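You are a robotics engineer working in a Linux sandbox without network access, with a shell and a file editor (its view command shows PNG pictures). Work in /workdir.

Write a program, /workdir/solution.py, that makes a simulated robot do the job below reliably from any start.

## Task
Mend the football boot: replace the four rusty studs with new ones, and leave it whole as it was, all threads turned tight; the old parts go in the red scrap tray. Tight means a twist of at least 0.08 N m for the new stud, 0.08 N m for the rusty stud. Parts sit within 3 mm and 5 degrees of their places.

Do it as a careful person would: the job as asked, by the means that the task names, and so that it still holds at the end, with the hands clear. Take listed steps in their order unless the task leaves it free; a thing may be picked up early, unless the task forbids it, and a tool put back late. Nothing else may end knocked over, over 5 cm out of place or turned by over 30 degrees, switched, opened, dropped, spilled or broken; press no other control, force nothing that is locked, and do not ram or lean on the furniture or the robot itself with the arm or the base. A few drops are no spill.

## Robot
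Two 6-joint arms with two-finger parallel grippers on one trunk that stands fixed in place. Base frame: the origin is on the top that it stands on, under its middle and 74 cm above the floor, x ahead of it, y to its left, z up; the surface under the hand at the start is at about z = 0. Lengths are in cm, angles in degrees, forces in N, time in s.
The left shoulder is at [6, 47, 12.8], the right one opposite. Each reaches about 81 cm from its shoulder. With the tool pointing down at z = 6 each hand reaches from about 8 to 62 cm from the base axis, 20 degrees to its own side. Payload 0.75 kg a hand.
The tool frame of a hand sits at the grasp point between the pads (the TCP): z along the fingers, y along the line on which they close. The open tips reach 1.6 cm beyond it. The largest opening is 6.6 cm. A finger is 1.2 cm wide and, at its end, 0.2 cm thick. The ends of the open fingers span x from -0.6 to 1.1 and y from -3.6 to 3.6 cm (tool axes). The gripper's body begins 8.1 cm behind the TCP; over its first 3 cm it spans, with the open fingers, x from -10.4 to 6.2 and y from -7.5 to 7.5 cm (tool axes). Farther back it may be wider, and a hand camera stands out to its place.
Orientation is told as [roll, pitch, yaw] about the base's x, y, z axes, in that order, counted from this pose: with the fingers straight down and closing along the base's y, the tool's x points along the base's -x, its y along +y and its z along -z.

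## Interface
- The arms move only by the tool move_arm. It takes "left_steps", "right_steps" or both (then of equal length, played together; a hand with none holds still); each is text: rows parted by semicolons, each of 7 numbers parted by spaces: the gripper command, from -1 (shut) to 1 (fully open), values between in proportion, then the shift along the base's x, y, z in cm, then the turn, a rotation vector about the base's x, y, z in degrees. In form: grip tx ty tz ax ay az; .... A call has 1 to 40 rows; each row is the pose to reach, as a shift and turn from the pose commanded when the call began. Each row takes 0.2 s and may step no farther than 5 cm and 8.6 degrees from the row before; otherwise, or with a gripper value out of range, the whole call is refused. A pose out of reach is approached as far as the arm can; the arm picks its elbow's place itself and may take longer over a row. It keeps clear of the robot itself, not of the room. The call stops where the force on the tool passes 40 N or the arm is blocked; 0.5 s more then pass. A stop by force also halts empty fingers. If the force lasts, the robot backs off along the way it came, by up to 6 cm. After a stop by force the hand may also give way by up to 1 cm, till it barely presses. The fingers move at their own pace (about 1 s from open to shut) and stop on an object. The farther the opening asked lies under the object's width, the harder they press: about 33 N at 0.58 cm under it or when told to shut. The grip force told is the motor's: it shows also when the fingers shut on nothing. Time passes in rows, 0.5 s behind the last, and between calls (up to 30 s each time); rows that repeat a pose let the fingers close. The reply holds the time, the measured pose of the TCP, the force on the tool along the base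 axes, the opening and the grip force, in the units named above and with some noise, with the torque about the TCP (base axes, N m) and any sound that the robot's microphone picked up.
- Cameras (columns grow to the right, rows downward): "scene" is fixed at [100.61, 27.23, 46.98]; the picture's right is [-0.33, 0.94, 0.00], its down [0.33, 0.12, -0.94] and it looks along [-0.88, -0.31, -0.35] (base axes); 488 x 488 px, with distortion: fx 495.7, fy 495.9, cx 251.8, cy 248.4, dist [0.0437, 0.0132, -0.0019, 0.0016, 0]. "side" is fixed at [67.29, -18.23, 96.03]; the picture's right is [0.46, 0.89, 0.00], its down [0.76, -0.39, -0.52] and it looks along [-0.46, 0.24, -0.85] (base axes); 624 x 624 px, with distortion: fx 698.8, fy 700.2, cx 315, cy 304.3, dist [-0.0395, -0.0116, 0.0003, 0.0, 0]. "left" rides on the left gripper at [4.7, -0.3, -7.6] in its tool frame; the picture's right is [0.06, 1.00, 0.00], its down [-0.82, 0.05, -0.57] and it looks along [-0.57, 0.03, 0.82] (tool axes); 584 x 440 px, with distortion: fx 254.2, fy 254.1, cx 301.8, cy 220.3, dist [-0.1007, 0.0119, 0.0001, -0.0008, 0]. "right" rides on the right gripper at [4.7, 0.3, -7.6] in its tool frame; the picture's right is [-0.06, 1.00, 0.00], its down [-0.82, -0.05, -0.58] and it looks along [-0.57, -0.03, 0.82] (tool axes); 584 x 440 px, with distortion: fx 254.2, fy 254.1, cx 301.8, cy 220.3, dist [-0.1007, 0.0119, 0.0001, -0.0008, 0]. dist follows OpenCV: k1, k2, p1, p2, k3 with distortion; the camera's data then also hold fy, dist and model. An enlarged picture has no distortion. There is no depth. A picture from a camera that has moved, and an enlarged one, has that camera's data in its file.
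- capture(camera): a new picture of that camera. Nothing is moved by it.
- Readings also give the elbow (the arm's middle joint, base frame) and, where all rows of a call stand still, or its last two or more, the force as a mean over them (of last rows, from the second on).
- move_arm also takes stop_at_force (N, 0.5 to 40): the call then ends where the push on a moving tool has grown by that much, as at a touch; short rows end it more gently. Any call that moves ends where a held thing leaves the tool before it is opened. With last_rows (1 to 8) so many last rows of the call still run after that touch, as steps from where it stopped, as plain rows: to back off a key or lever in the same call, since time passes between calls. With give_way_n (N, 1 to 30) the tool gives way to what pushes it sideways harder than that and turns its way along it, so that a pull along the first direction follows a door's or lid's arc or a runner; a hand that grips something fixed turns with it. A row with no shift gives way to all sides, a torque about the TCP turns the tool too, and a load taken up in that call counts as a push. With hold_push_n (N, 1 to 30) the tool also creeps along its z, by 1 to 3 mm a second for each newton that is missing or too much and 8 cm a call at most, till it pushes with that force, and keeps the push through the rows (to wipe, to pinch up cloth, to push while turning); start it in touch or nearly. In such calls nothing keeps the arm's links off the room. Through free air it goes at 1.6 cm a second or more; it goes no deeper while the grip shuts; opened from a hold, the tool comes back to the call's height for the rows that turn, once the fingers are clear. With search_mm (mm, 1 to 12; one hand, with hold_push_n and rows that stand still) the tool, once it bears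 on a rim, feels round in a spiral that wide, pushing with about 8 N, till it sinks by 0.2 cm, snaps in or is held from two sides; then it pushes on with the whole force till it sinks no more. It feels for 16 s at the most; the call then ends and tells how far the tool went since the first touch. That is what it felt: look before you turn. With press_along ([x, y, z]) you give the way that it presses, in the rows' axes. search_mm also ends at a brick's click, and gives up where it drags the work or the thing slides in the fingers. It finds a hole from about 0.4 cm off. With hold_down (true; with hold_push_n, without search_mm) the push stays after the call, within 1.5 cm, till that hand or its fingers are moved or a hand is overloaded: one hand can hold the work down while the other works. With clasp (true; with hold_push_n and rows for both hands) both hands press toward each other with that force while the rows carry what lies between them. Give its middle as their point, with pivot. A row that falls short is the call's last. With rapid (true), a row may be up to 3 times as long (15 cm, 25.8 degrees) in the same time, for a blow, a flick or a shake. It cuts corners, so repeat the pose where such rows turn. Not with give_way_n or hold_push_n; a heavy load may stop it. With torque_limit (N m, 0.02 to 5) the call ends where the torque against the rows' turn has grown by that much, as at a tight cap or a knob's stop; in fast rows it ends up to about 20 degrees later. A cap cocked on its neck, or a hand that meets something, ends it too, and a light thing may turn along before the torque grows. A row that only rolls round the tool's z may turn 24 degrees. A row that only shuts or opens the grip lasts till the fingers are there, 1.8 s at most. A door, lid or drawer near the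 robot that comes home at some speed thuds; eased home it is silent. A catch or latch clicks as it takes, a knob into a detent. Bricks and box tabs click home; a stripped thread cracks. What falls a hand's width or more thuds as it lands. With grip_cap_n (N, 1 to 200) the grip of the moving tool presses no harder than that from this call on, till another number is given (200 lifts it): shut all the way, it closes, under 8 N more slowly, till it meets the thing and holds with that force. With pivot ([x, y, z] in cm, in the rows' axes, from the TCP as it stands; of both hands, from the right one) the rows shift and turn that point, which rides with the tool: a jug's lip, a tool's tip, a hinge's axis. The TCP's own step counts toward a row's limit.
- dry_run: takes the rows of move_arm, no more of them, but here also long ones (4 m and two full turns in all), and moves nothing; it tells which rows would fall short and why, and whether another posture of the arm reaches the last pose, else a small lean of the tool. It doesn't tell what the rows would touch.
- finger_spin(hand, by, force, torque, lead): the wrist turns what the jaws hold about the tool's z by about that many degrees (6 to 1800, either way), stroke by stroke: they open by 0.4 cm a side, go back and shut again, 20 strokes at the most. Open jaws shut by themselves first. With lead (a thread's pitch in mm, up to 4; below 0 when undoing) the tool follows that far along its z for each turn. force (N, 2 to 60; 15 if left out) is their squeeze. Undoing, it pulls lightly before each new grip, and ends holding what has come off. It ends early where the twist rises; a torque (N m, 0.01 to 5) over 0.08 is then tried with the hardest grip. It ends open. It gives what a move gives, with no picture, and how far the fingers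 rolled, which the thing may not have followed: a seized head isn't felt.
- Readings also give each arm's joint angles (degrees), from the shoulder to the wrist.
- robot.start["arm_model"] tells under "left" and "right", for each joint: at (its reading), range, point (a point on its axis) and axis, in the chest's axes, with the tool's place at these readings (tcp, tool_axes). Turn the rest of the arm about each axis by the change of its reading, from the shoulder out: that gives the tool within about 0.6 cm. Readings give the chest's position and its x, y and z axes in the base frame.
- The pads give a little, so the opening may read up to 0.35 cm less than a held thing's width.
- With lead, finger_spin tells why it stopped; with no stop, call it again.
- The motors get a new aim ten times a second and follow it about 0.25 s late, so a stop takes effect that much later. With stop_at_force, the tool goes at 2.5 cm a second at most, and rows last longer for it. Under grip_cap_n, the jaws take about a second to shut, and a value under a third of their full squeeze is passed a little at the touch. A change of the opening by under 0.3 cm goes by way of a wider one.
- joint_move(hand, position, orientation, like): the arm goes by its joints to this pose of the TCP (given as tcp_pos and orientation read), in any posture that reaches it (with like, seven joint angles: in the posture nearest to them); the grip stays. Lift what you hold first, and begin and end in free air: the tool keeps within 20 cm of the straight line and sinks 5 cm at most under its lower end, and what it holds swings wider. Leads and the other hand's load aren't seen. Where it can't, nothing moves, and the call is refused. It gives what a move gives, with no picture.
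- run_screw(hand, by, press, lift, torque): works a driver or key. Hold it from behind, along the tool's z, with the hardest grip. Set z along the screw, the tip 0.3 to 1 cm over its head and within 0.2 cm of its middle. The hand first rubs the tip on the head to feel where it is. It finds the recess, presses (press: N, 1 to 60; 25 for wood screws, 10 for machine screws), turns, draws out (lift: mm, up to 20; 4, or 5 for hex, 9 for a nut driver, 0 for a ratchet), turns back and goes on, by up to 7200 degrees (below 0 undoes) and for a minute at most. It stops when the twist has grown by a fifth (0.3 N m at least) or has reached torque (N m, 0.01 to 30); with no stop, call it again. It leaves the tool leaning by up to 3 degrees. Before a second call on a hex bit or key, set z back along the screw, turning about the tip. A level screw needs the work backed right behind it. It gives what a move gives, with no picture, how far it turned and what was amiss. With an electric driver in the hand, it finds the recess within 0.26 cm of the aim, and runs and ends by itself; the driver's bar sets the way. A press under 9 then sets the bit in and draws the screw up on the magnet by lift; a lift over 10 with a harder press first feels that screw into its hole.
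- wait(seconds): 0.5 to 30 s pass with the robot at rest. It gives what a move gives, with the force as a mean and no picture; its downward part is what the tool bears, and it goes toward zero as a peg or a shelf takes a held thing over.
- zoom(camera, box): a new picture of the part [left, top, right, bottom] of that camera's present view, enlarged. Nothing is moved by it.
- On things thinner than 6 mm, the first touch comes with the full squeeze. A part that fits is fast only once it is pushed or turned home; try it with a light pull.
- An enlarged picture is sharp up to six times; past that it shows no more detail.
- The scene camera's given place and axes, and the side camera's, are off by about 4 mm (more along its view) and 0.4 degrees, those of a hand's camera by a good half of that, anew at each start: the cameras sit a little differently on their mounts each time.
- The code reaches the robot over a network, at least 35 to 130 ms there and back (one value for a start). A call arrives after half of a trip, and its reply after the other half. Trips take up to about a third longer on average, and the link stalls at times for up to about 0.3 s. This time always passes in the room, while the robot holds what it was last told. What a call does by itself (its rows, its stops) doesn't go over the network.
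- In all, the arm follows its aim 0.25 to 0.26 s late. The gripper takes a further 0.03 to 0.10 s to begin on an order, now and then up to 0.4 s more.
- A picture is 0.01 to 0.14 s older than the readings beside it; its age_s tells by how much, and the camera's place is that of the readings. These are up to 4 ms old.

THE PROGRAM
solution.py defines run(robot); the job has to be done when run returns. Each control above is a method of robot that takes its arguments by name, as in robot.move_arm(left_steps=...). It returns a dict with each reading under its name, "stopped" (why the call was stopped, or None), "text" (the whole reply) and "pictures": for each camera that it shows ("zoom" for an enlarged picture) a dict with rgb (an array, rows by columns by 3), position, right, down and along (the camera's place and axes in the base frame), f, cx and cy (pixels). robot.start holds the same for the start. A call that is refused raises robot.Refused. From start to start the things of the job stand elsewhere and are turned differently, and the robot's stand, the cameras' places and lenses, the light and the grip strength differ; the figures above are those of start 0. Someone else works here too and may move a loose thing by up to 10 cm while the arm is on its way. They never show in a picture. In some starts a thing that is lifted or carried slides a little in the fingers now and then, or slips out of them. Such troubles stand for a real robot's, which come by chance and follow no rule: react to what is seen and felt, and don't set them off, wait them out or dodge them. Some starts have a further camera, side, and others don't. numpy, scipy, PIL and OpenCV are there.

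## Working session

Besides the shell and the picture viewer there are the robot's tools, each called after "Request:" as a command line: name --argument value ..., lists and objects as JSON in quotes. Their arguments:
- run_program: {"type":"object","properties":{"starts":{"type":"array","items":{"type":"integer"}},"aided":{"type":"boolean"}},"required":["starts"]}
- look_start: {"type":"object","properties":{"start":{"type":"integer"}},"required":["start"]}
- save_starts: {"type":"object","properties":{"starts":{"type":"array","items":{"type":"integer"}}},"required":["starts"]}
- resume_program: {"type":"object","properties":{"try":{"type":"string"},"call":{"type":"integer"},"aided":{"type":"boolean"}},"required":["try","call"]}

Start 0 reads:
time_s: 0.0
left_tcp_pos: [27.23, 10.07, 30.85]
left_orientation: [0.6, 0.4, -0.1]
left_contact_force: [0.9, -0.5, 0.3]
left_torque: [0.0, -0.04, -0.01]
left_finger_gap: 6.59
left_grip_force: 0.0
left_joint angles: [60.1, 18.4, 0.0, 49.2, 0.1, 113.1, 60.0]
left_elbow: [13.51, 33.91, 39.4]
right_tcp_pos: [27.71, -8.6, 30.84]
right_orientation: [-0.6, 0.4, 0.1]
right_contact_force: [0.3, 1.0, 0.4]
right_torque: [-0.02, -0.03, 0.0]
right_finger_gap: 6.59
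right_grip_force: 0.0
right_joint angles: [60.5, 22.9, 0.0, 42.0, 0.1, 115.8, 60.4]
right_elbow: [14.49, -31.99, 38.11]
chest position: [0.0, 0.02, 12.79]
chest axes: [[1.0, 0.0004, 0.0], [-0.0004, 1.0, 0.0], [0.0, 0.0, 1.0]]
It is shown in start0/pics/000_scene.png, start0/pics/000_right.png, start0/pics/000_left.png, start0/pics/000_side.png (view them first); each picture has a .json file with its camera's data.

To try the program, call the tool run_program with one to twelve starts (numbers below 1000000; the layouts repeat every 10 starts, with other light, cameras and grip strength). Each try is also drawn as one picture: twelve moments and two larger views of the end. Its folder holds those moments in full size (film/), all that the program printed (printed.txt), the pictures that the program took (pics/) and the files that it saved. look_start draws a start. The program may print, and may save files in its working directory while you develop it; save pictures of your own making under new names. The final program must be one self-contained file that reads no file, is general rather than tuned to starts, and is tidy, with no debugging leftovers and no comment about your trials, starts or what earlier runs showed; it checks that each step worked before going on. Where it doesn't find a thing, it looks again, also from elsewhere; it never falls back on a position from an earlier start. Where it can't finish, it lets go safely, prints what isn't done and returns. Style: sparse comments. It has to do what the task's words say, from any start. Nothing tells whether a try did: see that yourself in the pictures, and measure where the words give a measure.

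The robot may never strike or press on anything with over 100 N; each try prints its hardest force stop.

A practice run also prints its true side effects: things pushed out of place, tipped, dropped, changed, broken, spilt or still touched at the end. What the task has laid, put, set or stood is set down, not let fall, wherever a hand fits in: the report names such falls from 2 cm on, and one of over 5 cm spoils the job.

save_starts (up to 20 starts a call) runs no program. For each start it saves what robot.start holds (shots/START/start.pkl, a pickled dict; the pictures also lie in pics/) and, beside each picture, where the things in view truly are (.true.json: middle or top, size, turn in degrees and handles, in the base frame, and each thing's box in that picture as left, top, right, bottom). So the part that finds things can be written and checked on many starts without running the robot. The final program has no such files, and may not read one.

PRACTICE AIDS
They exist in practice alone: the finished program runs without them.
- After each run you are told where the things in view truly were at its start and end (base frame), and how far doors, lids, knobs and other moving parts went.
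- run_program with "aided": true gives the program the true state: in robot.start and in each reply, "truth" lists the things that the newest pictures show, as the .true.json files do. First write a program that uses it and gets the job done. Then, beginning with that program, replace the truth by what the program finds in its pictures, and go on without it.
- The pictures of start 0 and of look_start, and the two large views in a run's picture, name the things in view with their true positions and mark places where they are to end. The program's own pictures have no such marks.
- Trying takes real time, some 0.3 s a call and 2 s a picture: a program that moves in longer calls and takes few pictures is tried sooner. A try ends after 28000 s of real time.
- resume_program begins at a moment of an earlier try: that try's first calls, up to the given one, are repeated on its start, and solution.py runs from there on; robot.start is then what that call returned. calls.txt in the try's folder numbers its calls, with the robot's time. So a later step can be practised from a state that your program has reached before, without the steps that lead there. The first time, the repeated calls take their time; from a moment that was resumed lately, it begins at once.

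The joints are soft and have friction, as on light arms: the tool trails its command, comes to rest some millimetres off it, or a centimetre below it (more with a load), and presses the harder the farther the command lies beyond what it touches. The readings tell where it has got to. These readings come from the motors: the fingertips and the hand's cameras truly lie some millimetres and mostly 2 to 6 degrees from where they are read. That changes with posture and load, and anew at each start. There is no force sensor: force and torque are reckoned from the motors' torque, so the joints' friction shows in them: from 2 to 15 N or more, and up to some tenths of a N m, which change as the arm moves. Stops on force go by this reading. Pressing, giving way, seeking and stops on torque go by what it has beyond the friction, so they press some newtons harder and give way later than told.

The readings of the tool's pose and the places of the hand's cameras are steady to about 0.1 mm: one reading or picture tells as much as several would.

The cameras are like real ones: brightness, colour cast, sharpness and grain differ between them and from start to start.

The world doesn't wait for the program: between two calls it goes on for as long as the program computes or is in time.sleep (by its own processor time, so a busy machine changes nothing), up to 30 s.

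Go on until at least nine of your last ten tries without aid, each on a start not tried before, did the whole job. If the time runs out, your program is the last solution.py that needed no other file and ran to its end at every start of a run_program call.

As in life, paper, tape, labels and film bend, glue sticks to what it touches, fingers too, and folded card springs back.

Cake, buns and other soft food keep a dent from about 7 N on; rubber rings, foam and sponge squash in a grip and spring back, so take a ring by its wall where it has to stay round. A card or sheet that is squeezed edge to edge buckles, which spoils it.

```bash
cd /workdir; ls -laR . | head -50; cat start0/pics/*.json; nproc; free -g; python3 -c "import cv2, numpy, scipy; print(cv2.__version__, numpy.__version__, scipy.__version__)"; pip list 2>/dev/null
```

```text
.:
total 16
drwxr-xr-x  4 agent agent 4096 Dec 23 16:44 .
drwxr-xr-x 22 root  root  4096 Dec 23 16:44 ..
drwxr-xr-x  2 agent agent 4096 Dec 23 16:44 pics
drwxr-xr-x  3 agent agent 4096 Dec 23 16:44 start0

./pics:
total 8
drwxr-xr-x 2 agent agent 4096 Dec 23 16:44 .
drwxr-xr-x 4 agent agent 4096 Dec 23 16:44 ..

./start0:
total 12
drwxr-xr-x 3 agent agent 4096 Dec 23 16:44 .
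drwxr-xr-x 4 agent agent 4096 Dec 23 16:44 ..
drwxr-xr-x 2 agent agent 4096 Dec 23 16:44 pics

./start0/pics:
total 1316
drwxr-xr-x 2 agent agent   4096 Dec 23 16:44 .
drwxr-xr-x 3 agent agent   4096 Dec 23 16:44 ..
-rw-r--r-- 1 agent agent    272 Jan  1  1970 000_left.json
-rw-r--r-- 1 agent agent 303925 Jan  1  1970 000_left.png
-rw-r--r-- 1 agent agent    273 Jan  1  1970 000_right.json
-rw-r--r-- 1 agent agent 271137 Jan  1  1970 000_right.png
-rw-r--r-- 1 agent agent    273 Jan  1  1970 000_scene.json
-rw-r--r-- 1 agent agent 277879 Jan  1  1970 000_scene.png
-rw-r--r-- 1 agent agent    269 Jan  1  1970 000_side.json
-rw-r--r-- 1 agent agent 460099 Jan  1  1970 000_side.png
{"position": [22.61, 9.73, 38.4], "right": [-0.0582, 0.9982, 0.0106], "down": [0.8213, 0.0418, 0.5689], "along": [0.5676, 0.0418, -0.8223], "f": 254.2, "cx": 301.8, "cy": 220.3, "fy": 254.1, "dist": [-0.1007, 0.0119, 0.0001, -0.0008, 0], "model": "radial", "age_s": 0.021}{"position": [23.07, -8.23, 38.41], "right": [0.0582, 0.9983, -0.0111], "down": [0.821, -0.0415, 0.5695], "along": [0.568, -0.0423, -0.8219], "f": 254.2, "cx": 301.8, "cy": 220.3, "fy": 254.1, "dist": [-0.1007, 0.0119, 0.0001, -0.0008, 0], "model": "radial", "age_s": 0.03}{"position": [100.61, 27.23, 46.98], "right": [-0.3325, 0.9431, 0.0], "down": [0.3286, 0.1159, -0.9373], "along": [-0.884, -0.3117, -0.3484], "f": 495.7, "cx": 251.8, "cy": 248.4, "fy": 495.9, "dist": [0.0437, 0.0132, -0.0019, 0.0016, 0], "model": "radial", "age_s": 0.094}{"position": [67.29, -18.23, 96.03], "right": [0.4611, 0.8873, 0.0], "down": [0.7577, -0.3937, -0.5205], "along": [-0.4619, 0.24, -0.8539], "f": 698.8, "cx": 315.0, "cy": 304.3, "fy": 700.2, "dist": [-0.0395, -0.0116, 0.0003, 0.0, 0], "model": "radial", "age_s": 0.055}2
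               total        used        free      shared  buff/cache   available
Mem:               3           0           3           0           0           3
Swap:              0           0           0
4.12.0 2.3.5 1.16.1
```

View /workdir/start0/pics/000_scene.png

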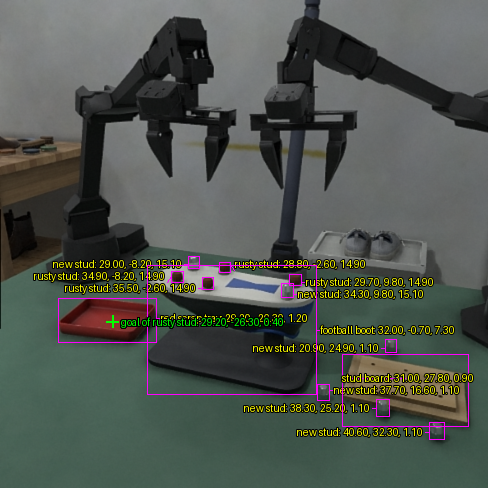

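View /workdir/start0/pics/000_side.png

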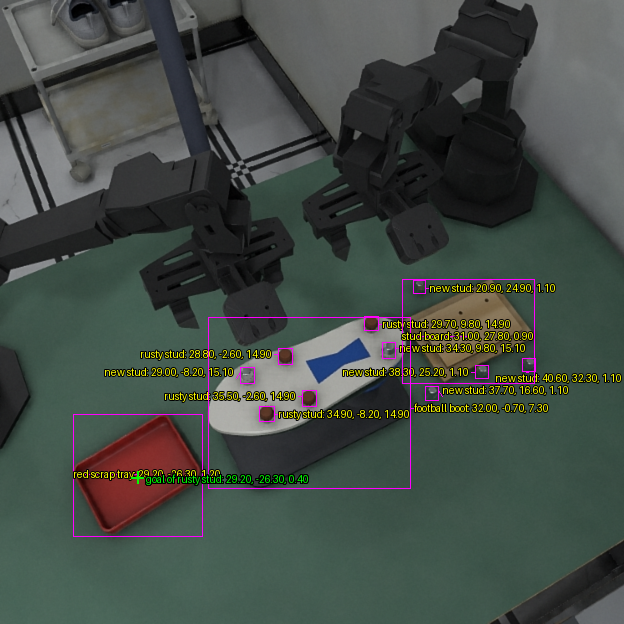

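View /workdir/start0/pics/000_left.png

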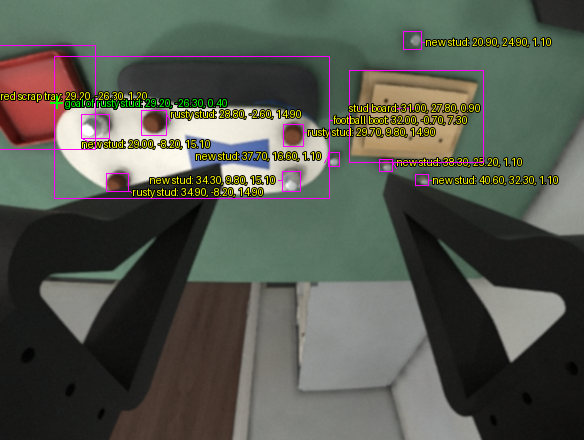

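View /workdir/start0/pics/000_right.png

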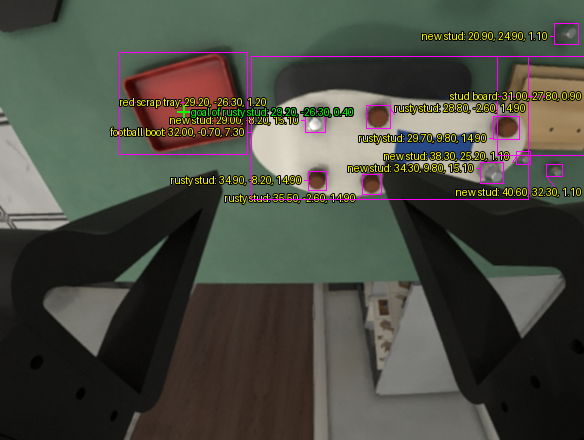

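Request:
save_starts --starts '[0,1,2,3,4,5,6,7,8,9,10,11,12,13,14,15,16,17,18,19]'

```text
shots/0: start.pkl, pics/000_scene.true.json, pics/000_right.true.json, pics/000_left.true.json, pics/000_side.true.json
shots/1: start.pkl, pics/000_scene.true.json, pics/000_right.true.json, pics/000_left.true.json, pics/000_side.true.json
shots/2: start.pkl, pics/000_scene.true.json, pics/000_right.true.json, pics/000_left.true.json, pics/000_side.true.json
shots/3: start.pkl, pics/000_scene.true.json, pics/000_right.true.json, pics/000_left.true.json, pics/000_side.true.json
shots/4: start.pkl, pics/000_scene.true.json, pics/000_right.true.json, pics/000_left.true.json, pics/000_side.true.json
shots/5: start.pkl, pics/000_scene.true.json, pics/000_right.true.json, pics/000_left.true.json, pics/000_side.true.json
shots/6: start.pkl, pics/000_scene.true.json, pics/000_right.true.json, pics/000_left.true.json, pics/000_side.true.json
shots/7: start.pkl, pics/000_scene.true.json, pics/000_right.true.json, pics/000_left.true.json, pics/000_side.true.json
shots/8: start.pkl, pics/000_scene.true.json, pics/000_right.true.json, pics/000_left.true.json, pics/000_side.true.json
shots/9: start.pkl, pics/000_scene.true.json, pics/000_right.true.json, pics/000_left.true.json, pics/000_side.true.json
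shots/10: start.pkl, pics/000_scene.true.json, pics/000_right.true.json, pics/000_left.true.json, pics/000_side.true.json
shots/11: start.pkl, pics/000_scene.true.json, pics/000_right.true.json, pics/000_left.true.json, pics/000_side.true.json
shots/12: start.pkl, pics/000_scene.true.json, pics/000_right.true.json, pics/000_left.true.json, pics/000_side.true.json
shots/13: start.pkl, pics/000_scene.true.json, pics/000_right.true.json, pics/000_left.true.json, pics/000_side.true.json
shots/14: start.pkl, pics/000_scene.true.json, pics/000_right.true.json, pics/000_left.true.json, pics/000_side.true.json
shots/15: start.pkl, pics/000_scene.true.json, pics/000_right.true.json, pics/000_left.true.json, pics/000_side.true.json
shots/16: start.pkl, pics/000_scene.true.json, pics/000_right.true.json, pics/000_left.true.json, pics/000_side.true.json
shots/17: start.pkl, pics/000_scene.true.json, pics/000_right.true.json, pics/000_left.true.json, pics/000_side.true.json
shots/18: start.pkl, pics/000_scene.true.json, pics/000_right.true.json, pics/000_left.true.json, pics/000_side.true.json
shots/19: start.pkl, pics/000_scene.true.json, pics/000_right.true.json, pics/000_left.true.json, pics/000_side.true.json
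```

```bash
cd /workdir; ls shots/0 shots/0/pics; cat shots/0/pics/000_scene.true.json; echo; python3 -c "
import pickle, numpy as np
s=pickle.load(open('shots/0/start.pkl','rb'))
def show(d,ind=0):
    for k,v in d.items():
        if isinstance(v,dict):
            print(' '*ind,k); show(v,ind+2)
        elif isinstance(v,np.ndarray): print(' '*ind,k,v.shape,v.dtype)
        else: print(' '*ind,k,repr(v))
show(s)
"
```

```text
shots/0:
pics
start.pkl

shots/0/pics:
000_left.json
000_left.png
000_left.true.json
000_right.json
000_right.png
000_right.true.json
000_scene.json
000_scene.png
000_scene.true.json
000_side.json
000_side.png
000_side.true.json
{"time_s": 0.0, "things": [{"name": "new stud", "centre": [20.9, 24.9, 1.1], "size": [1.8, 1.8, 2.2], "yaw": 39.0, "tilt": 0, "foot_top_z": [0.0, 2.2], "box": [385, 339, 396, 352]}, {"name": "new stud", "centre": [34.3, 9.8, 15.1], "size": [1.8, 1.8, 2.2], "yaw": -90.0, "tilt": 0, "foot_top_z": [14.0, 16.2], "box": [281, 283, 293, 297]}, {"name": "new stud", "centre": [38.3, 25.2, 1.1], "size": [1.8, 1.8, 2.2], "yaw": -61.0, "tilt": 0, "foot_top_z": [0.0, 2.2], "box": [376, 399, 389, 416]}, {"name": "new stud", "centre": [37.7, 16.6, 1.1], "size": [1.8, 1.8, 2.2], "yaw": -144.0, "tilt": 0, "foot_top_z": [0.0, 2.2], "box": [317, 384, 329, 400]}, {"name": "new stud", "centre": [29.0, -8.2, 15.1], "size": [1.8, 1.8, 2.2], "yaw": -90.0, "tilt": 0, "foot_top_z": [14.0, 16.2], "box": [188, 256, 199, 268]}, {"name": "new stud", "centre": [40.6, 32.3, 1.1], "size": [1.8, 1.8, 2.2], "yaw": 68.0, "tilt": 0, "foot_top_z": [0.0, 2.2], "box": [429, 422, 444, 439]}, {"name": "rusty stud", "centre": [29.7, 9.8, 14.9], "size": [1.8, 1.8, 1.7], "yaw": -90.0, "tilt": 0, "foot_top_z": [14.0, 15.8], "box": [289, 274, 301, 285]}, {"name": "rusty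 stud", "centre": [28.8, -2.6, 14.9], "size": [1.8, 1.8, 1.7], "yaw": -90.0, "tilt": 0, "foot_top_z": [14.0, 15.8], "box": [219, 262, 230, 272]}, {"name": "rusty stud", "centre": [35.5, -2.6, 14.9], "size": [1.8, 1.8, 1.7], "yaw": -90.0, "tilt": 0, "foot_top_z": [14.0, 15.8], "box": [202, 277, 213, 289]}, {"name": "rusty stud", "centre": [34.9, -8.2, 14.9], "size": [1.8, 1.8, 1.7], "yaw": -90.0, "tilt": 0, "foot_top_z": [14.0, 15.8], "box": [171, 271, 183, 282]}, {"name": "scrap", "top": [29.2, -26.3, 0.4], "size": [14.4, 10.4], "yaw": -83.0}, {"name": "football boot", "centre": [32.0, -0.7, 7.3], "size": [28.4, 14.0, 14.5], "yaw": -90.0, "tilt": 0, "foot_top_z": [0.0, 14.5], "box": [147, 265, 316, 394]}, {"name": "stud board", "centre": [31.0, 27.8, 0.9], "size": [17.0, 12.0, 1.7], "yaw": -90.0, "tilt": 0, "foot_top_z": [0.0, 1.7], "box": [342, 354, 468, 426]}, {"name": "red scrap tray", "centre": [29.2, -26.3, 1.2], "size": [15.0, 11.0, 2.4], "yaw": -83.0, "tilt": 0, "foot_top_z": [0.0, 2.4], "box": [58, 298, 156, 342]}]}
 stopped None
 text 'time_s: 0.0\nleft_tcp_pos: [27.23, 10.07, 30.85]\nleft_orientation: [0.6, 0.4, -0.1]\nleft_contact_force: [0.9, -0.5, 0.3]\nleft_torque: [0.0, -0.04, -0.01]\nleft_finger_gap: 6.59\nleft_grip_force: 0.0\nleft_joint angles: [60.1, 18.4, 0.0, 49.2, 0.1, 113.1, 60.0]\nleft_elbow: [13.51, 33.91, 39.4]\nright_tcp_pos: [27.71, -8.6, 30.84]\nright_orientation: [-0.6, 0.4, 0.1]\nright_contact_force: [0.3, 1.0, 0.4]\nright_torque: [-0.02, -0.03, 0.0]\nright_finger_gap: 6.59\nright_grip_force: 0.0\nright_joint angles: [60.5, 22.9, 0.0, 42.0, 0.1, 115.8, 60.4]\nright_elbow: [14.49, -31.99, 38.11]\nchest position: [0.0, 0.02, 12.79]\nchest axes: [[1.0, 0.0004, 0.0], [-0.0004, 1.0, 0.0], [0.0, 0.0, 1.0]]'
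 time_s 0.0
 left_tcp_pos [27.23, 10.07, 30.85]
 left_orientation [0.6, 0.4, -0.1]
 left_contact_force [0.9, -0.5, 0.3]
 left_torque [0.0, -0.04, -0.01]
 left_finger_gap 6.59
 left_grip_force 0.0
 left_joint angles [60.1, 18.4, 0.0, 49.2, 0.1, 113.1, 60.0]
 left_elbow [13.51, 33.91, 39.4]
 right_tcp_pos [27.71, -8.6, 30.84]
 right_orientation [-0.6, 0.4, 0.1]
 right_contact_force [0.3, 1.0, 0.4]
 right_torque [-0.02, -0.03, 0.0]
 right_finger_gap 6.59
 right_grip_force 0.0
 right_joint angles [60.5, 22.9, 0.0, 42.0, 0.1, 115.8, 60.4]
 right_elbow [14.49, -31.99, 38.11]
 chest position [0.0, 0.02, 12.79]
 chest axes [[1.0, 0.0004, 0.0], [-0.0004, 1.0, 0.0], [0.0, 0.0, 1.0]]
 pictures
   scene
     position (3,) float64
     right (3,) float64
     down (3,) float64
     along (3,) float64
     f 495.7
     cx 251.8
     cy 248.4
     fy 495.9
     dist (5,) float64
     model 'radial'
     age_s 0.094
     rgb (488, 488, 3) uint8
   right
     position (3,) float64
     right (3,) float64
     down (3,) float64
     along (3,) float64
     f 254.2
     cx 301.8
     cy 220.3
     fy 254.1
     dist (5,) float64
     model 'radial'
     age_s 0.03
     rgb (440, 584, 3) uint8
   left
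     position (3,) float64
     right (3,) float64
     down (3,) float64
     along (3,) float64
     f 254.2
     cx 301.8
     cy 220.3
     fy 254.1
     dist (5,) float64
     model 'radial'
     age_s 0.021
     rgb (440, 584, 3) uint8
   side
     position (3,) float64
     right (3,) float64
     down (3,) float64
     along (3,) float64
     f 698.8
     cx 315.0
     cy 304.3
     fy 700.2
     dist (5,) float64
     model 'radial'
     age_s 0.055
     rgb (624, 624, 3) uint8
 arm_model
   left
     at [60.09, 18.39, 0.0, 49.2, 0.11, 113.14, 60.0]
     range [[-175.0, 175.0], [-104.0, 70.0], [0.0, 0.0], [2.0, 178.0], [-175.0, 175.0], [-105.0, 126.0], [-175.0, 175.0]]
     point [[6.0, 47.0, -4.8], [6.0, 47.0, 0.0], [6.0, 47.0, 0.0], [13.54, 33.9, 26.59], [22.76, 17.87, 34.22], [27.37, 9.86, 38.03], [27.29, 9.97, 27.56]]
     axis [[0.0, 0.0, -1.0], [0.8668, 0.4987, 0.0], [0.0, 0.0, 0.0], [0.8668, 0.4987, 0.0], [-0.461, 0.8013, -0.3812], [0.8671, 0.4981, -0.0018], [0.0079, -0.0102, 0.9999]]
     slides [False, False, False, False, False, False, False]
     tcp [27.22, 10.06, 18.06]
     tool_axes [[-1.0, 0.0015, 0.0071], [0.0015, 0.9999, 0.0102], [-0.0071, 0.0102, -0.9999]]
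   right
     at [60.49, 22.93, 0.0, 42.02, 0.07, 115.79, 60.36]
     range [[-175.0, 175.0], [-104.0, 70.0], [0.0, 0.0], [2.0, 178.0], [-175.0, 175.0], [-105.0, 126.0], [-175.0, 175.0]]
     point [[6.0, -47.0, -4.8], [6.0, -47.0, 0.0], [6.0, -47.0, 0.0], [14.46, -32.05, 25.31], [23.39, -16.29, 33.78], [27.85, -8.4, 38.01], [27.77, -8.51, 27.54]]
     axis [[0.0, 0.0, 1.0], [-0.8703, 0.4926, 0.0], [0.0, 0.0, 0.0], [-0.8703, 0.4926, 0.0], [0.4463, 0.7884, 0.4234], [-0.8705, 0.4921, 0.0012], [-0.0074, -0.0107, -0.9999]]
     slides [False, False, False, False, False, False, False]
     tcp [27.71, -8.62, 18.04]
     tool_axes [[-1.0, -0.002, 0.0066], [-0.0021, 0.9999, -0.0107], [-0.0066, -0.0107, -0.9999]]
```

```bash
cd /workdir; mkdir -p v; python3 -c "
import pickle, numpy as np, cv2
for cam in ['scene','left','right']:
  ims=[]
  for i in range(10):
    s=pickle.load(open(f'shots/{i}/start.pkl','rb'))
    if cam=='scene': print(i,{k:v['rgb'].shape for k,v in s['pictures'].items()}, s['left_tcp_pos'], s['right_tcp_pos'])
    im=s['pictures'][cam]['rgb'][:,:,::-1].copy()
    if cam=='scene': im=cv2.resize(im,(488,488))
    else: im=cv2.resize(im,(584,440))[:300]
    cv2.putText(im,str(i),(5,25),0,0.9,(0,255,255),2)
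    ims.append(im)
  if cam=='scene':
    ims+= [ims[0]*0]*2
    cv2.imwrite(f'v/{cam}.png',np.vstack([np.hstack(ims[j:j+4]) for j in (0,4,8)]))
  else:
    ims+= [ims[0]*0]*2
    cv2.imwrite(f'v/{cam}.png',np.vstack([np.hstack(ims[j:j+3]) for j in (0,3,6,9)]))
"
```

```text
0 {'scene': (488, 488, 3), 'right': (440, 584, 3), 'left': (440, 584, 3), 'side': (624, 624, 3)} [27.23, 10.07, 30.85] [27.71, -8.6, 30.84]
1 {'scene': (488, 488, 3), 'right': (440, 584, 3), 'left': (440, 584, 3), 'side': (624, 624, 3)} [29.36, 19.93, 30.95] [28.0, -7.78, 30.84]
2 {'scene': (488, 488, 3), 'right': (440, 584, 3), 'left': (440, 584, 3), 'side': (624, 624, 3)} [25.83, 13.26, 30.96] [25.66, -13.59, 33.31]
3 {'scene': (488, 488, 3), 'right': (440, 584, 3), 'left': (440, 584, 3), 'side': (624, 624, 3)} [29.96, 19.04, 30.92] [27.73, -8.59, 30.8]
4 {'scene': (488, 488, 3), 'right': (440, 584, 3), 'left': (440, 584, 3), 'side': (624, 624, 3)} [26.04, 12.94, 33.01] [30.05, -47.02, 32.59]
5 {'scene': (488, 488, 3), 'right': (440, 584, 3), 'left': (440, 584, 3), 'side': (624, 624, 3)} [30.66, 17.79, 30.89] [27.26, -9.87, 30.84]
6 {'scene': (488, 488, 3), 'right': (440, 584, 3), 'left': (440, 584, 3), 'side': (624, 624, 3)} [26.94, 10.87, 30.94] [28.09, -7.36, 30.86]
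7 {'scene': (488, 488, 3), 'right': (440, 584, 3), 'left': (440, 584, 3), 'side': (624, 624, 3)} [25.87, 13.13, 30.95] [27.28, -10.05, 30.84]
8 {'scene': (488, 488, 3), 'right': (440, 584, 3), 'left': (440, 584, 3), 'side': (624, 624, 3)} [26.35, 12.15, 30.91] [27.72, -8.69, 30.83]
9 {'scene': (488, 488, 3), 'right': (440, 584, 3), 'left': (440, 584, 3), 'side': (624, 624, 3)} [26.58, 11.71, 30.94] [27.73, -8.69, 30.85]
```

View /workdir/v/scene.png

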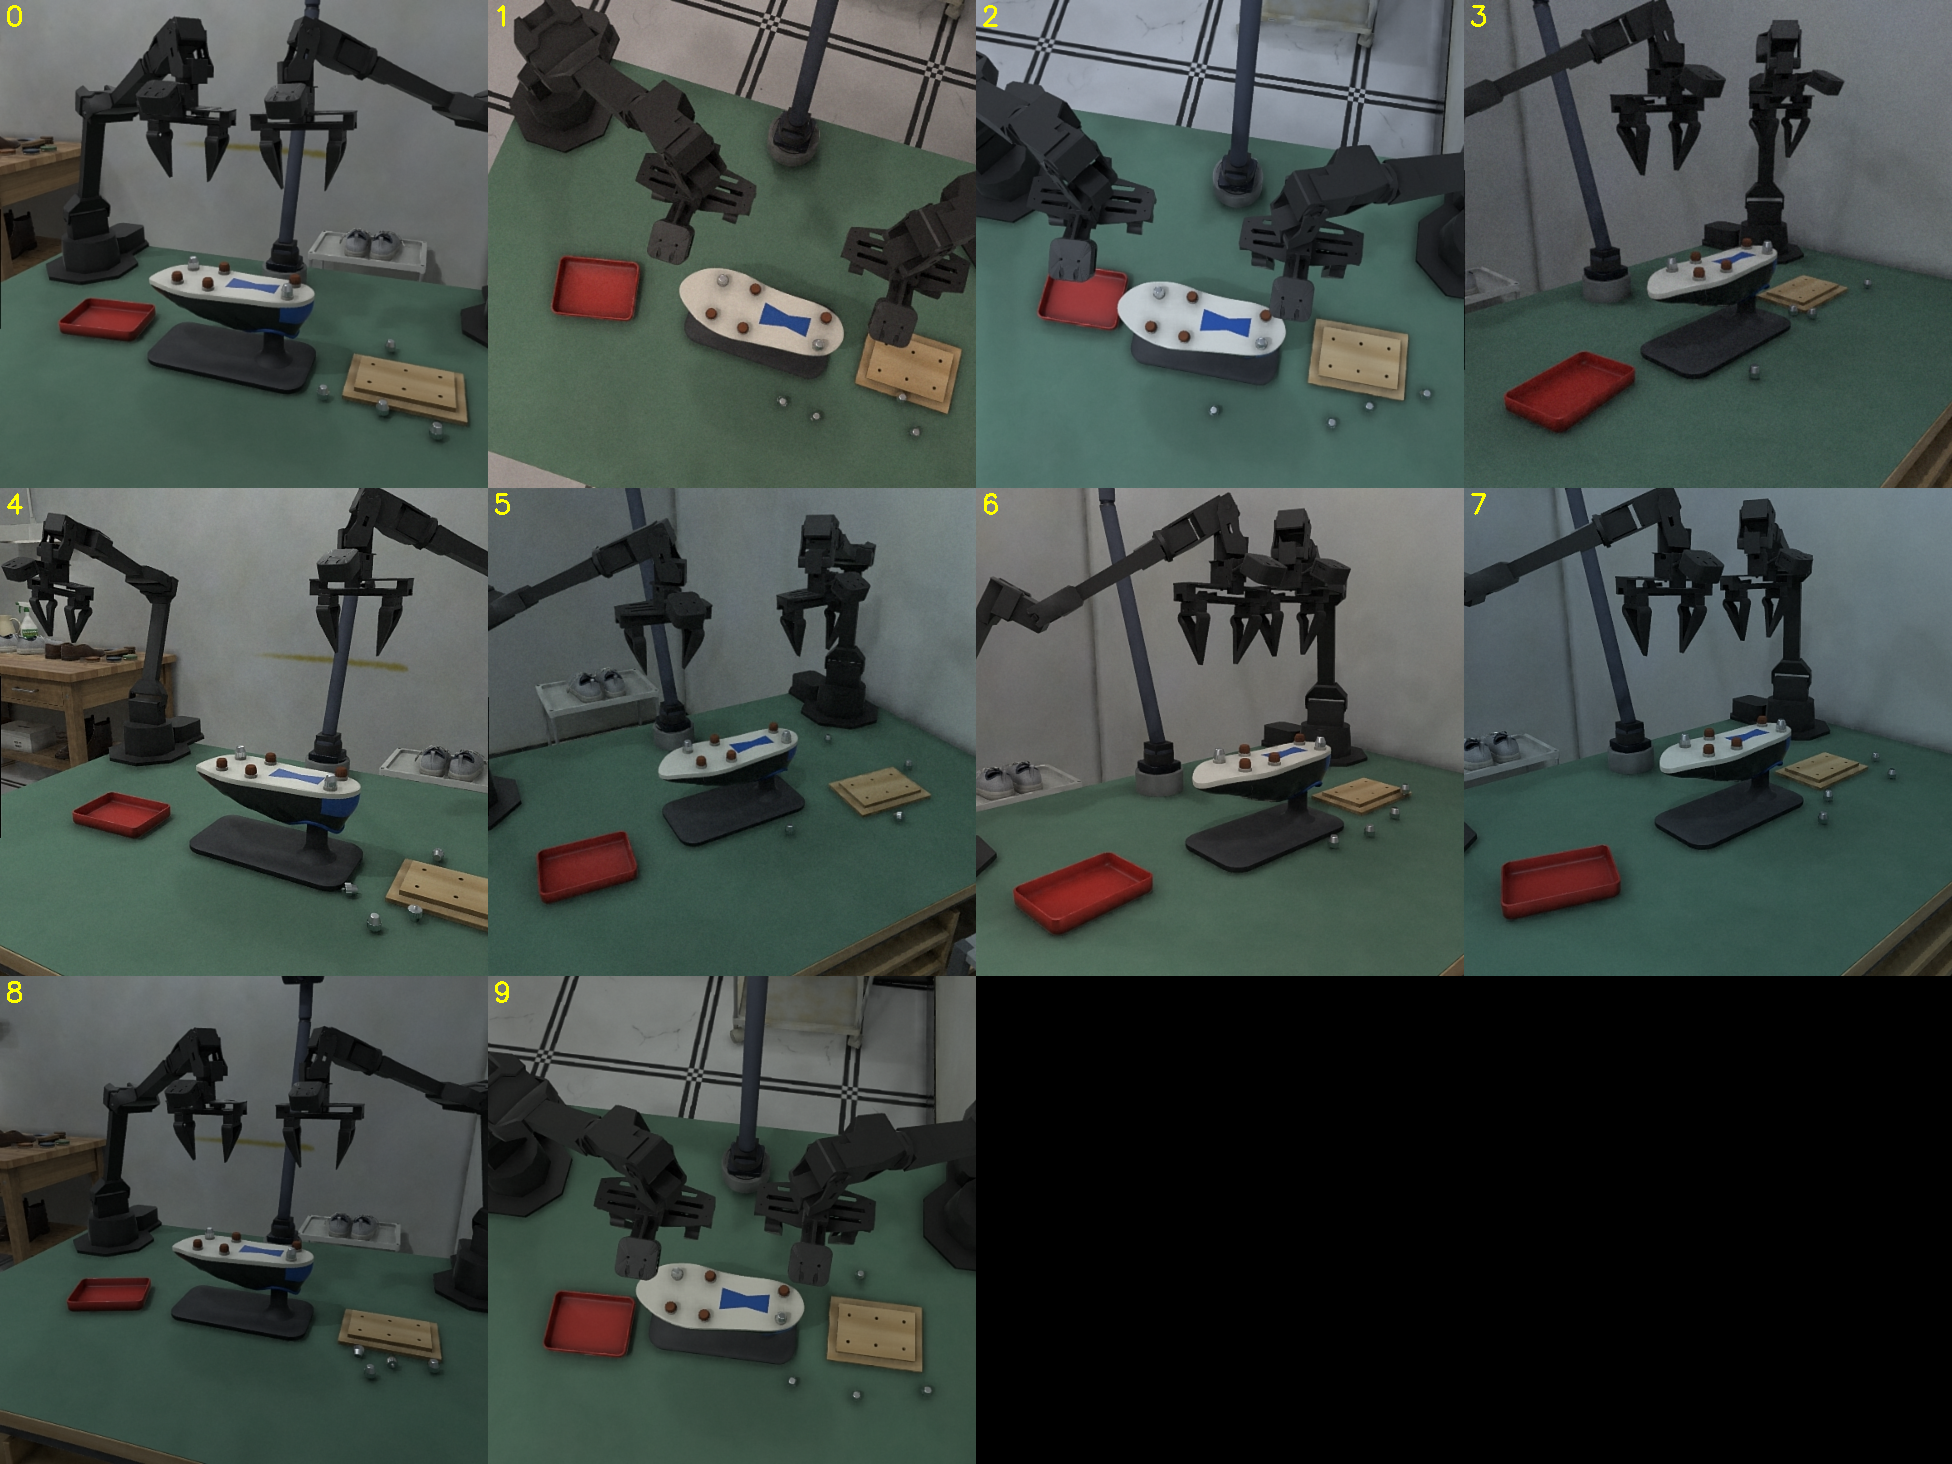

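View /workdir/v/left.png

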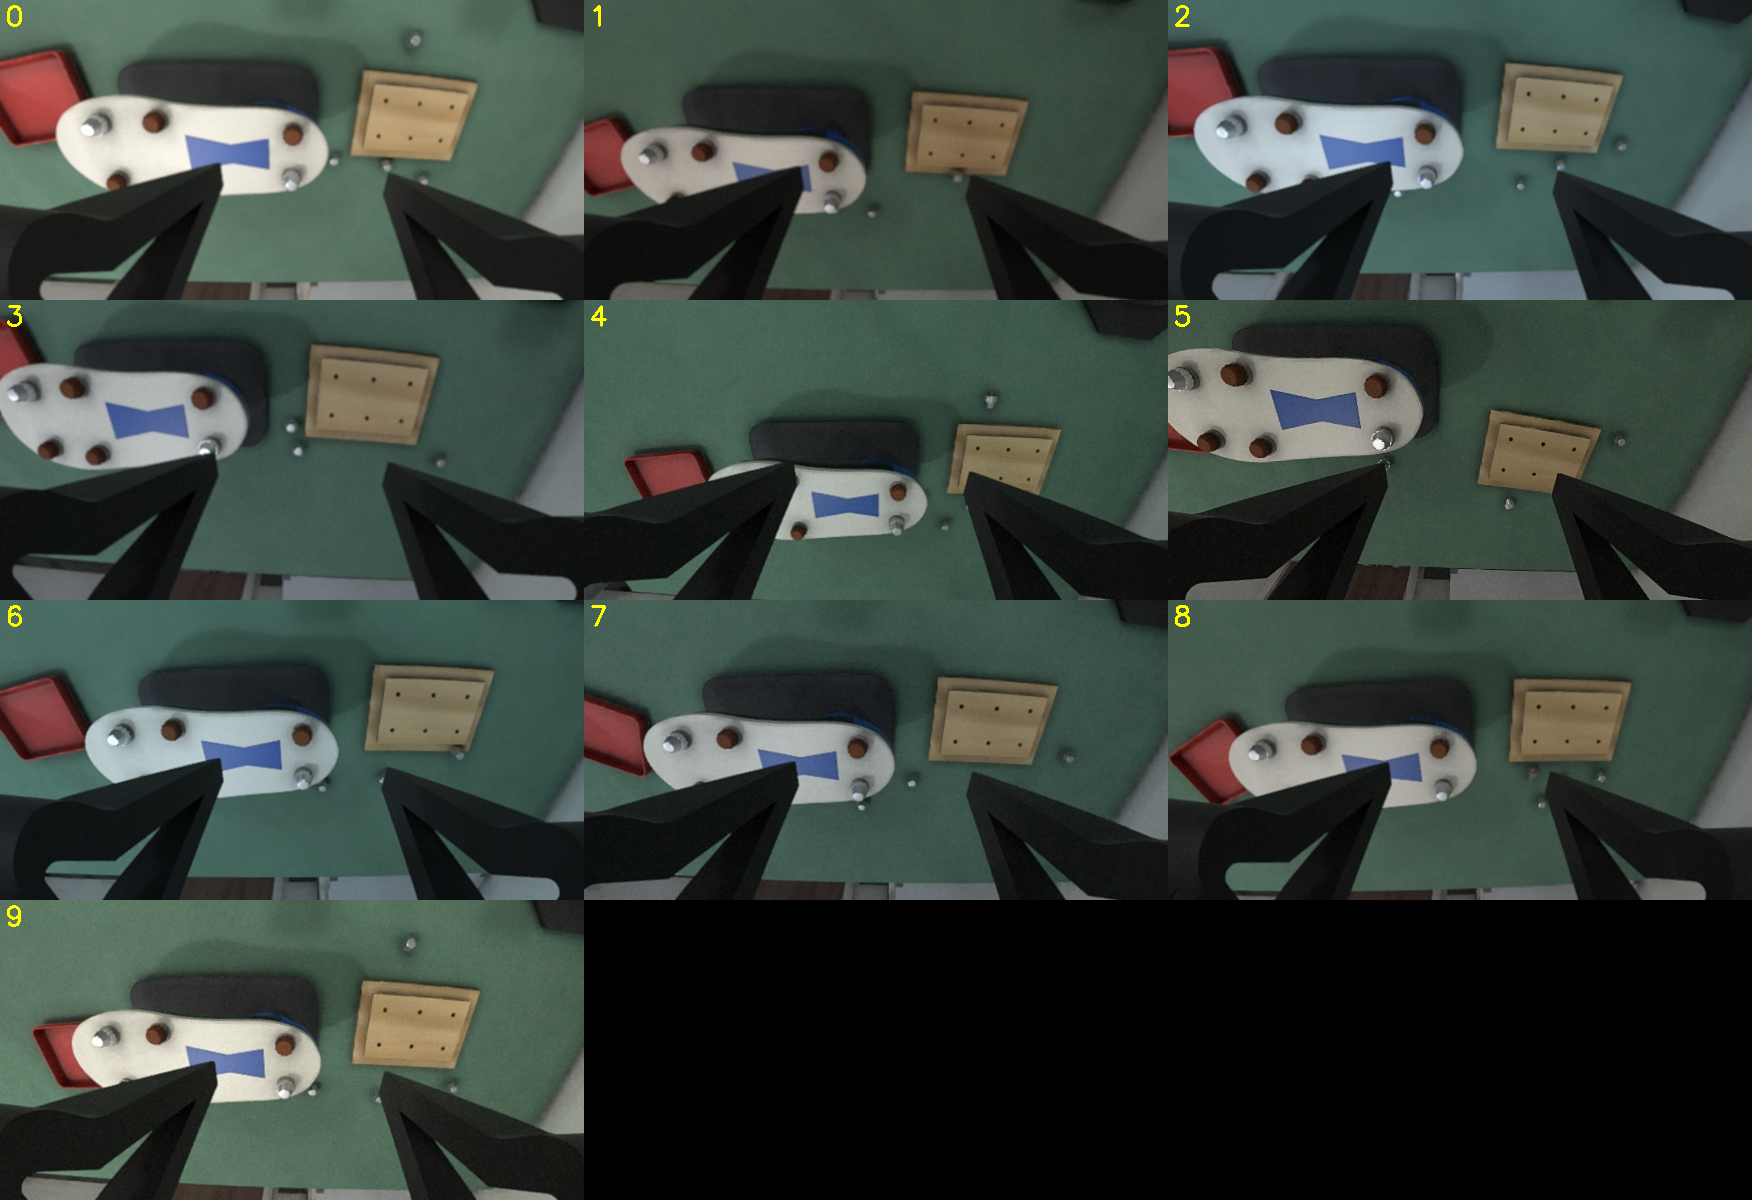

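```bash
cd /workdir; python3 -c "
import json,glob,pickle
for i in range(20):
    T={}
    for f in glob.glob(f'shots/{i}/pics/*.true.json'):
        for t in json.load(open(f))['things']:
            T[(t['name'],tuple(t.get('centre',t.get('top'))))]=t
    s=pickle.load(open(f'shots/{i}/start.pkl','rb'))
    print('---',i, s['pictures']['scene']['position'], s['pictures']['side']['position'], s['arm_model']['left']['point'][1], s['chest position'])
    if i in (0,1,2,3,4,5,6,7,8,9,10,11):
      for n in ['football boot','stud board','red scrap tray']:
        for k,t in T.items():
            if k[0]==n: print('  ',n,k[1],t['size'],t['yaw'])
      print('   rusty',[k[1] for k in T if k[0]=='rusty stud'])
      print('   new',[(k[1],t['tilt']) for k,t in T.items() if k[0]=='new stud'])
      print('   other',set(k[0] for k in T)-{'football boot','stud board','red scrap tray','rusty stud','new stud','scrap'})
"
```

```text
--- 0 [100.61  27.23  46.98] [ 67.29 -18.23  96.03] [6.0, 47.0, 0.0] [0.0, 0.02, 12.79]
   football boot (32.0, -0.7, 7.3) [28.4, 14.0, 14.5] -90.0
   stud board (31.0, 27.8, 0.9) [17.0, 12.0, 1.7] -90.0
   red scrap tray (29.2, -26.3, 1.2) [15.0, 11.0, 2.4] -83.0
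   rusty [(29.7, 9.8, 14.9), (28.8, -2.6, 14.9), (35.5, -2.6, 14.9), (34.9, -8.2, 14.9)]
   new [((20.9, 24.9, 1.1), 0), ((34.3, 9.8, 15.1), 0), ((38.3, 25.2, 1.1), 0), ((37.7, 16.6, 1.1), 0), ((29.0, -8.2, 15.1), 0), ((40.6, 32.3, 1.1), 0)]
   other set()
--- 1 [ 52.2    5.23 110.6 ] [137.7   24.98  83.17] [6.0, 47.0, 0.0] [-0.0, 0.01, 12.79]
   football boot (37.0, 4.3, 7.3) [28.4, 14.0, 14.5] -90.0
   stud board (36.0, 32.8, 0.9) [17.0, 12.0, 1.7] -90.0
   red scrap tray (40.2, -26.4, 1.2) [15.0, 11.0, 2.4] -78.0
   rusty [(34.7, 14.8, 14.9), (33.8, 2.4, 14.9), (40.5, 2.4, 14.9), (39.9, -3.2, 14.9)]
   new [((49.1, 12.7, 1.1), 0), ((39.3, 14.8, 15.1), 0), ((46.8, 36.3, 1.1), 0), ((49.7, 19.1, 1.1), 0), ((34.0, -3.2, 15.1), 0), ((41.9, 32.5, 2.0), 0)]
   other set()
--- 2 [ 52.89   8.95 106.75] [122.76  13.47  97.81] [6.0, 47.0, 0.0] [0.02, 0.0, 12.81]
   football boot (32.0, -0.7, 7.3) [28.4, 14.0, 14.5] -90.0
   stud board (31.0, 27.8, 0.9) [17.0, 12.0, 1.7] -90.0
   red scrap tray (28.7, -24.5, 1.2) [15.0, 11.0, 2.4] -89.0
   rusty [(29.8, 9.8, 14.9), (28.8, -2.6, 14.9), (35.5, -2.6, 14.9), (34.9, -8.2, 14.9)]
   new [((39.2, 30.2, 1.1), 0), ((34.4, 9.8, 15.1), 0), ((44.8, 3.6, 1.1), 0), ((43.1, 24.1, 1.1), 0), ((29.0, -8.2, 15.1), 0), ((35.2, 39.8, 1.1), 0)]
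   other set()
--- 3 [ 85.72 -61.3   39.64] [112.95  35.7  106.17] [6.0, 47.0, 0.0] [0.0, -0.0, 12.8]
   football boot (32.0, -0.7, 7.3) [28.4, 14.0, 14.5] -90.0
   stud board (31.0, 27.8, 0.9) [17.0, 12.0, 1.7] -90.0
   red scrap tray (28.4, -26.9, 1.2) [15.0, 11.0, 2.4] -79.0
   rusty [(29.7, 9.8, 14.9), (28.8, -2.6, 14.9), (35.5, -2.6, 14.9), (34.9, -8.2, 14.9)]
   new [((39.2, 40.7, 1.1), 0), ((34.3, 9.8, 15.1), 0), ((35.5, 17.2, 1.1), 0), ((39.0, 18.4, 1.1), 0), ((29.0, -8.2, 15.1), 0), ((44.3, -6.2, 1.1), 0)]
   other set()
--- 4 [104.62  38.01  41.84] [-42.85  42.6   41.84] [6.0, 47.0, 0.0] [-0.01, -0.02, 12.79]
   football boot (37.0, 4.3, 7.3) [28.4, 14.0, 14.5] -90.0
   stud board (36.0, 32.8, 0.9) [17.0, 12.0, 1.7] -90.0
   red scrap tray (39.9, -25.2, 1.2) [15.0, 11.0, 2.4] -87.0
   rusty [(34.8, 14.8, 14.9), (33.8, 2.4, 14.9), (40.5, 2.4, 14.9), (39.9, -3.2, 14.9)]
   new [((43.9, 28.6, 1.1), 180), ((39.4, 14.8, 15.1), 0), ((42.7, 19.5, 0.9), 90), ((26.4, 28.6, 0.9), 90), ((34.0, -3.2, 15.1), 0), ((48.5, 24.6, 1.1), 0)]
   other set()
--- 5 [102.96 -38.01  59.49] [ 67.06  15.97 143.81] [6.0, 47.0, 0.0] [-0.01, -0.02, 12.79]
   football boot (32.0, -0.7, 7.3) [28.4, 14.0, 14.5] -90.0
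   stud board (41.0, 29.2, 0.9) [17.0, 12.0, 1.7] -95.0
   red scrap tray (35.5, -29.8, 1.2) [15.0, 11.0, 2.4] -97.0
   rusty [(29.8, 9.8, 14.9), (28.8, -2.6, 14.9), (35.5, -2.6, 14.9), (34.9, -8.2, 14.9)]
   new [((37.0, 41.4, 1.1), 0), ((34.4, 9.8, 15.1), 0), ((18.7, 33.1, 1.1), 0), ((50.0, 26.2, 0.9), 111), ((29.0, -8.2, 15.1), 0), ((43.5, 5.3, 1.1), 0)]
   other set()
--- 6 [ 90.89 -60.8   37.7 ] [ 51.29  16.41 106.59] [6.0, 47.0, 0.0] [-0.0, 0.02, 12.82]
   football boot (32.0, -0.7, 7.3) [28.4, 14.0, 14.5] -90.0
   stud board (31.0, 27.8, 0.9) [17.0, 12.0, 1.7] -90.0
   red scrap tray (29.8, -32.1, 1.2) [15.0, 11.0, 2.4] -85.0
   rusty [(29.8, 9.8, 14.9), (28.8, -2.6, 14.9), (35.5, -2.6, 14.9), (34.9, -8.2, 14.9)]
   new [((36.9, 33.8, 2.0), 0), ((34.4, 9.8, 15.1), 0), ((41.5, 22.9, 1.1), 0), ((43.1, 12.8, 1.1), 0), ((29.0, -8.2, 15.1), 0), ((41.9, 4.8, 1.1), 0)]
   other set()
--- 7 [ 94.6  -61.17  43.15] [ 57.74  18.78 110.3 ] [6.0, 47.0, 0.0] [-0.01, 0.01, 12.8]
   football boot (32.0, -0.7, 7.3) [28.4, 14.0, 14.5] -90.0
   stud board (31.0, 27.8, 0.9) [17.0, 12.0, 1.7] -90.0
   red scrap tray (32.0, -33.3, 1.2) [15.0, 11.0, 2.4] -112.0
   rusty [(29.7, 9.8, 14.9), (28.8, -2.6, 14.9), (35.5, -2.6, 14.9), (34.9, -8.2, 14.9)]
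   new [((42.9, 35.4, 1.1), 0), ((34.3, 9.8, 15.1), 0), ((35.2, 41.8, 1.1), 0), ((40.5, 16.9, 1.1), 0), ((29.0, -8.2, 15.1), 0), ((45.4, 8.7, 1.1), 0)]
   other set()
--- 8 [108.98  25.94  46.26] [ 40.79  -1.8  112.61] [6.0, 47.0, 0.0] [-0.0, 0.0, 12.81]
   football boot (32.0, -0.7, 7.3) [28.4, 14.0, 14.5] -90.0
   stud board (31.0, 27.8, 0.9) [17.0, 12.0, 1.7] -90.0
   red scrap tray (35.0, -28.3, 1.2) [15.0, 11.0, 2.4] -70.0
   rusty [(29.8, 9.8, 14.9), (28.8, -2.6, 14.9), (35.5, -2.6, 14.9), (34.9, -8.2, 14.9)]
   new [((44.5, 25.3, 1.1), 0), ((34.4, 9.8, 15.1), 0), ((39.7, 34.8, 1.1), 0), ((40.6, 28.6, 0.9), 90), ((29.0, -8.2, 15.1), 0), ((39.1, 23.1, 0.9), 111)]
   other set()
--- 9 [ 59.47   6.4  105.45] [-11.8   -0.14 105.45] [6.0, 47.0, 0.0] [0.01, 0.01, 12.79]
   football boot (32.0, -0.7, 7.3) [28.4, 14.0, 14.5] -90.0
   stud board (31.0, 27.8, 0.9) [17.0, 12.0, 1.7] -90.0
   red scrap tray (36.2, -24.4, 1.2) [15.0, 11.0, 2.4] -89.0
   rusty [(29.7, 9.8, 14.9), (28.8, -2.6, 14.9), (35.5, -2.6, 14.9), (34.9, -8.2, 14.9)]
   new [((41.8, 13.3, 1.1), 0), ((34.3, 9.8, 15.1), 0), ((40.2, 36.8, 1.1), 0), ((42.7, 24.6, 1.1), 0), ((29.0, -8.2, 15.1), 0), ((20.2, 24.5, 1.1), 0)]
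   other set()
--- 10 [100.81 -13.19  56.66] [ 39.93  -0.77 109.88] [6.0, 47.0, 0.0] [0.02, -0.01, 12.81]
   football boot (32.0, -0.7, 7.3) [28.4, 14.0, 14.5] -90.0
   stud board (31.0, 27.8, 0.9) [17.0, 12.0, 1.7] -90.0
   red scrap tray (29.2, -26.3, 1.2) [15.0, 11.0, 2.4] -83.0
   rusty [(29.7, 9.8, 14.9), (28.8, -2.6, 14.9), (35.5, -2.6, 14.9), (34.9, -8.2, 14.9)]
   new [((20.9, 24.9, 1.1), 0), ((34.3, 9.8, 15.1), 0), ((38.3, 25.2, 1.1), 0), ((37.7, 16.6, 1.1), 0), ((29.0, -8.2, 15.1), 0), ((40.6, 32.3, 1.1), 0)]
   other set()
--- 11 [96.76 52.57 56.77] [ 58.71  11.61 108.18] [6.0, 47.0, 0.0] [-0.0, 0.01, 12.82]
   football boot (37.0, 4.3, 7.3) [28.4, 14.0, 14.5] -90.0
   stud board (36.0, 32.8, 0.9) [17.0, 12.0, 1.7] -90.0
   red scrap tray (40.2, -26.4, 1.2) [15.0, 11.0, 2.4] -78.0
   rusty [(34.7, 14.8, 14.9), (33.8, 2.4, 14.9), (40.5, 2.4, 14.9), (39.9, -3.2, 14.9)]
   new [((49.1, 12.7, 1.1), 0), ((39.3, 14.8, 15.1), 0), ((46.8, 36.3, 1.1), 0), ((49.7, 19.1, 1.1), 0), ((34.0, -3.2, 15.1), 0), ((41.9, 32.5, 2.0), 0)]
   other set()
--- 12 [ 97.55 -34.6   55.06] [ 42.17  -1.42 109.48] [6.0, 47.0, 0.0] [0.0, 0.0, 12.79]
--- 13 [134.4  -53.01  45.99] [ 73.56  10.83 138.31] [6.0, 47.0, 0.0] [0.01, -0.01, 12.8]
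--- 14 [-40.72  46.32  40.23] [87.49 28.91 79.37] [6.0, 47.0, 0.0] [-0.01, 0.02, 12.8]
--- 15 [ 58.86   4.55 148.72] [ 15.39 -21.36 114.78] [6.0, 47.0, 0.0] [0.0, -0.01, 12.81]
--- 16 [ 82.86 -40.06  79.63] [ 47.54  14.15 108.18] [6.0, 47.0, 0.0] [0.01, -0.01, 12.81]
--- 17 [ 52.19  16.97 112.51] [118.69  19.09 111.41] [6.0, 47.0, 0.0] [0.02, 0.01, 12.79]
--- 18 [ 99.03 -42.22  55.51] [ 36.79  -1.34 113.24] [6.0, 47.0, 0.0] [0.01, 0.0, 12.79]
--- 19 [ 45.08   5.89 110.28] [122.66 -37.45  87.75] [6.0, 47.0, 0.0] [0.0, -0.0, 12.8]
```

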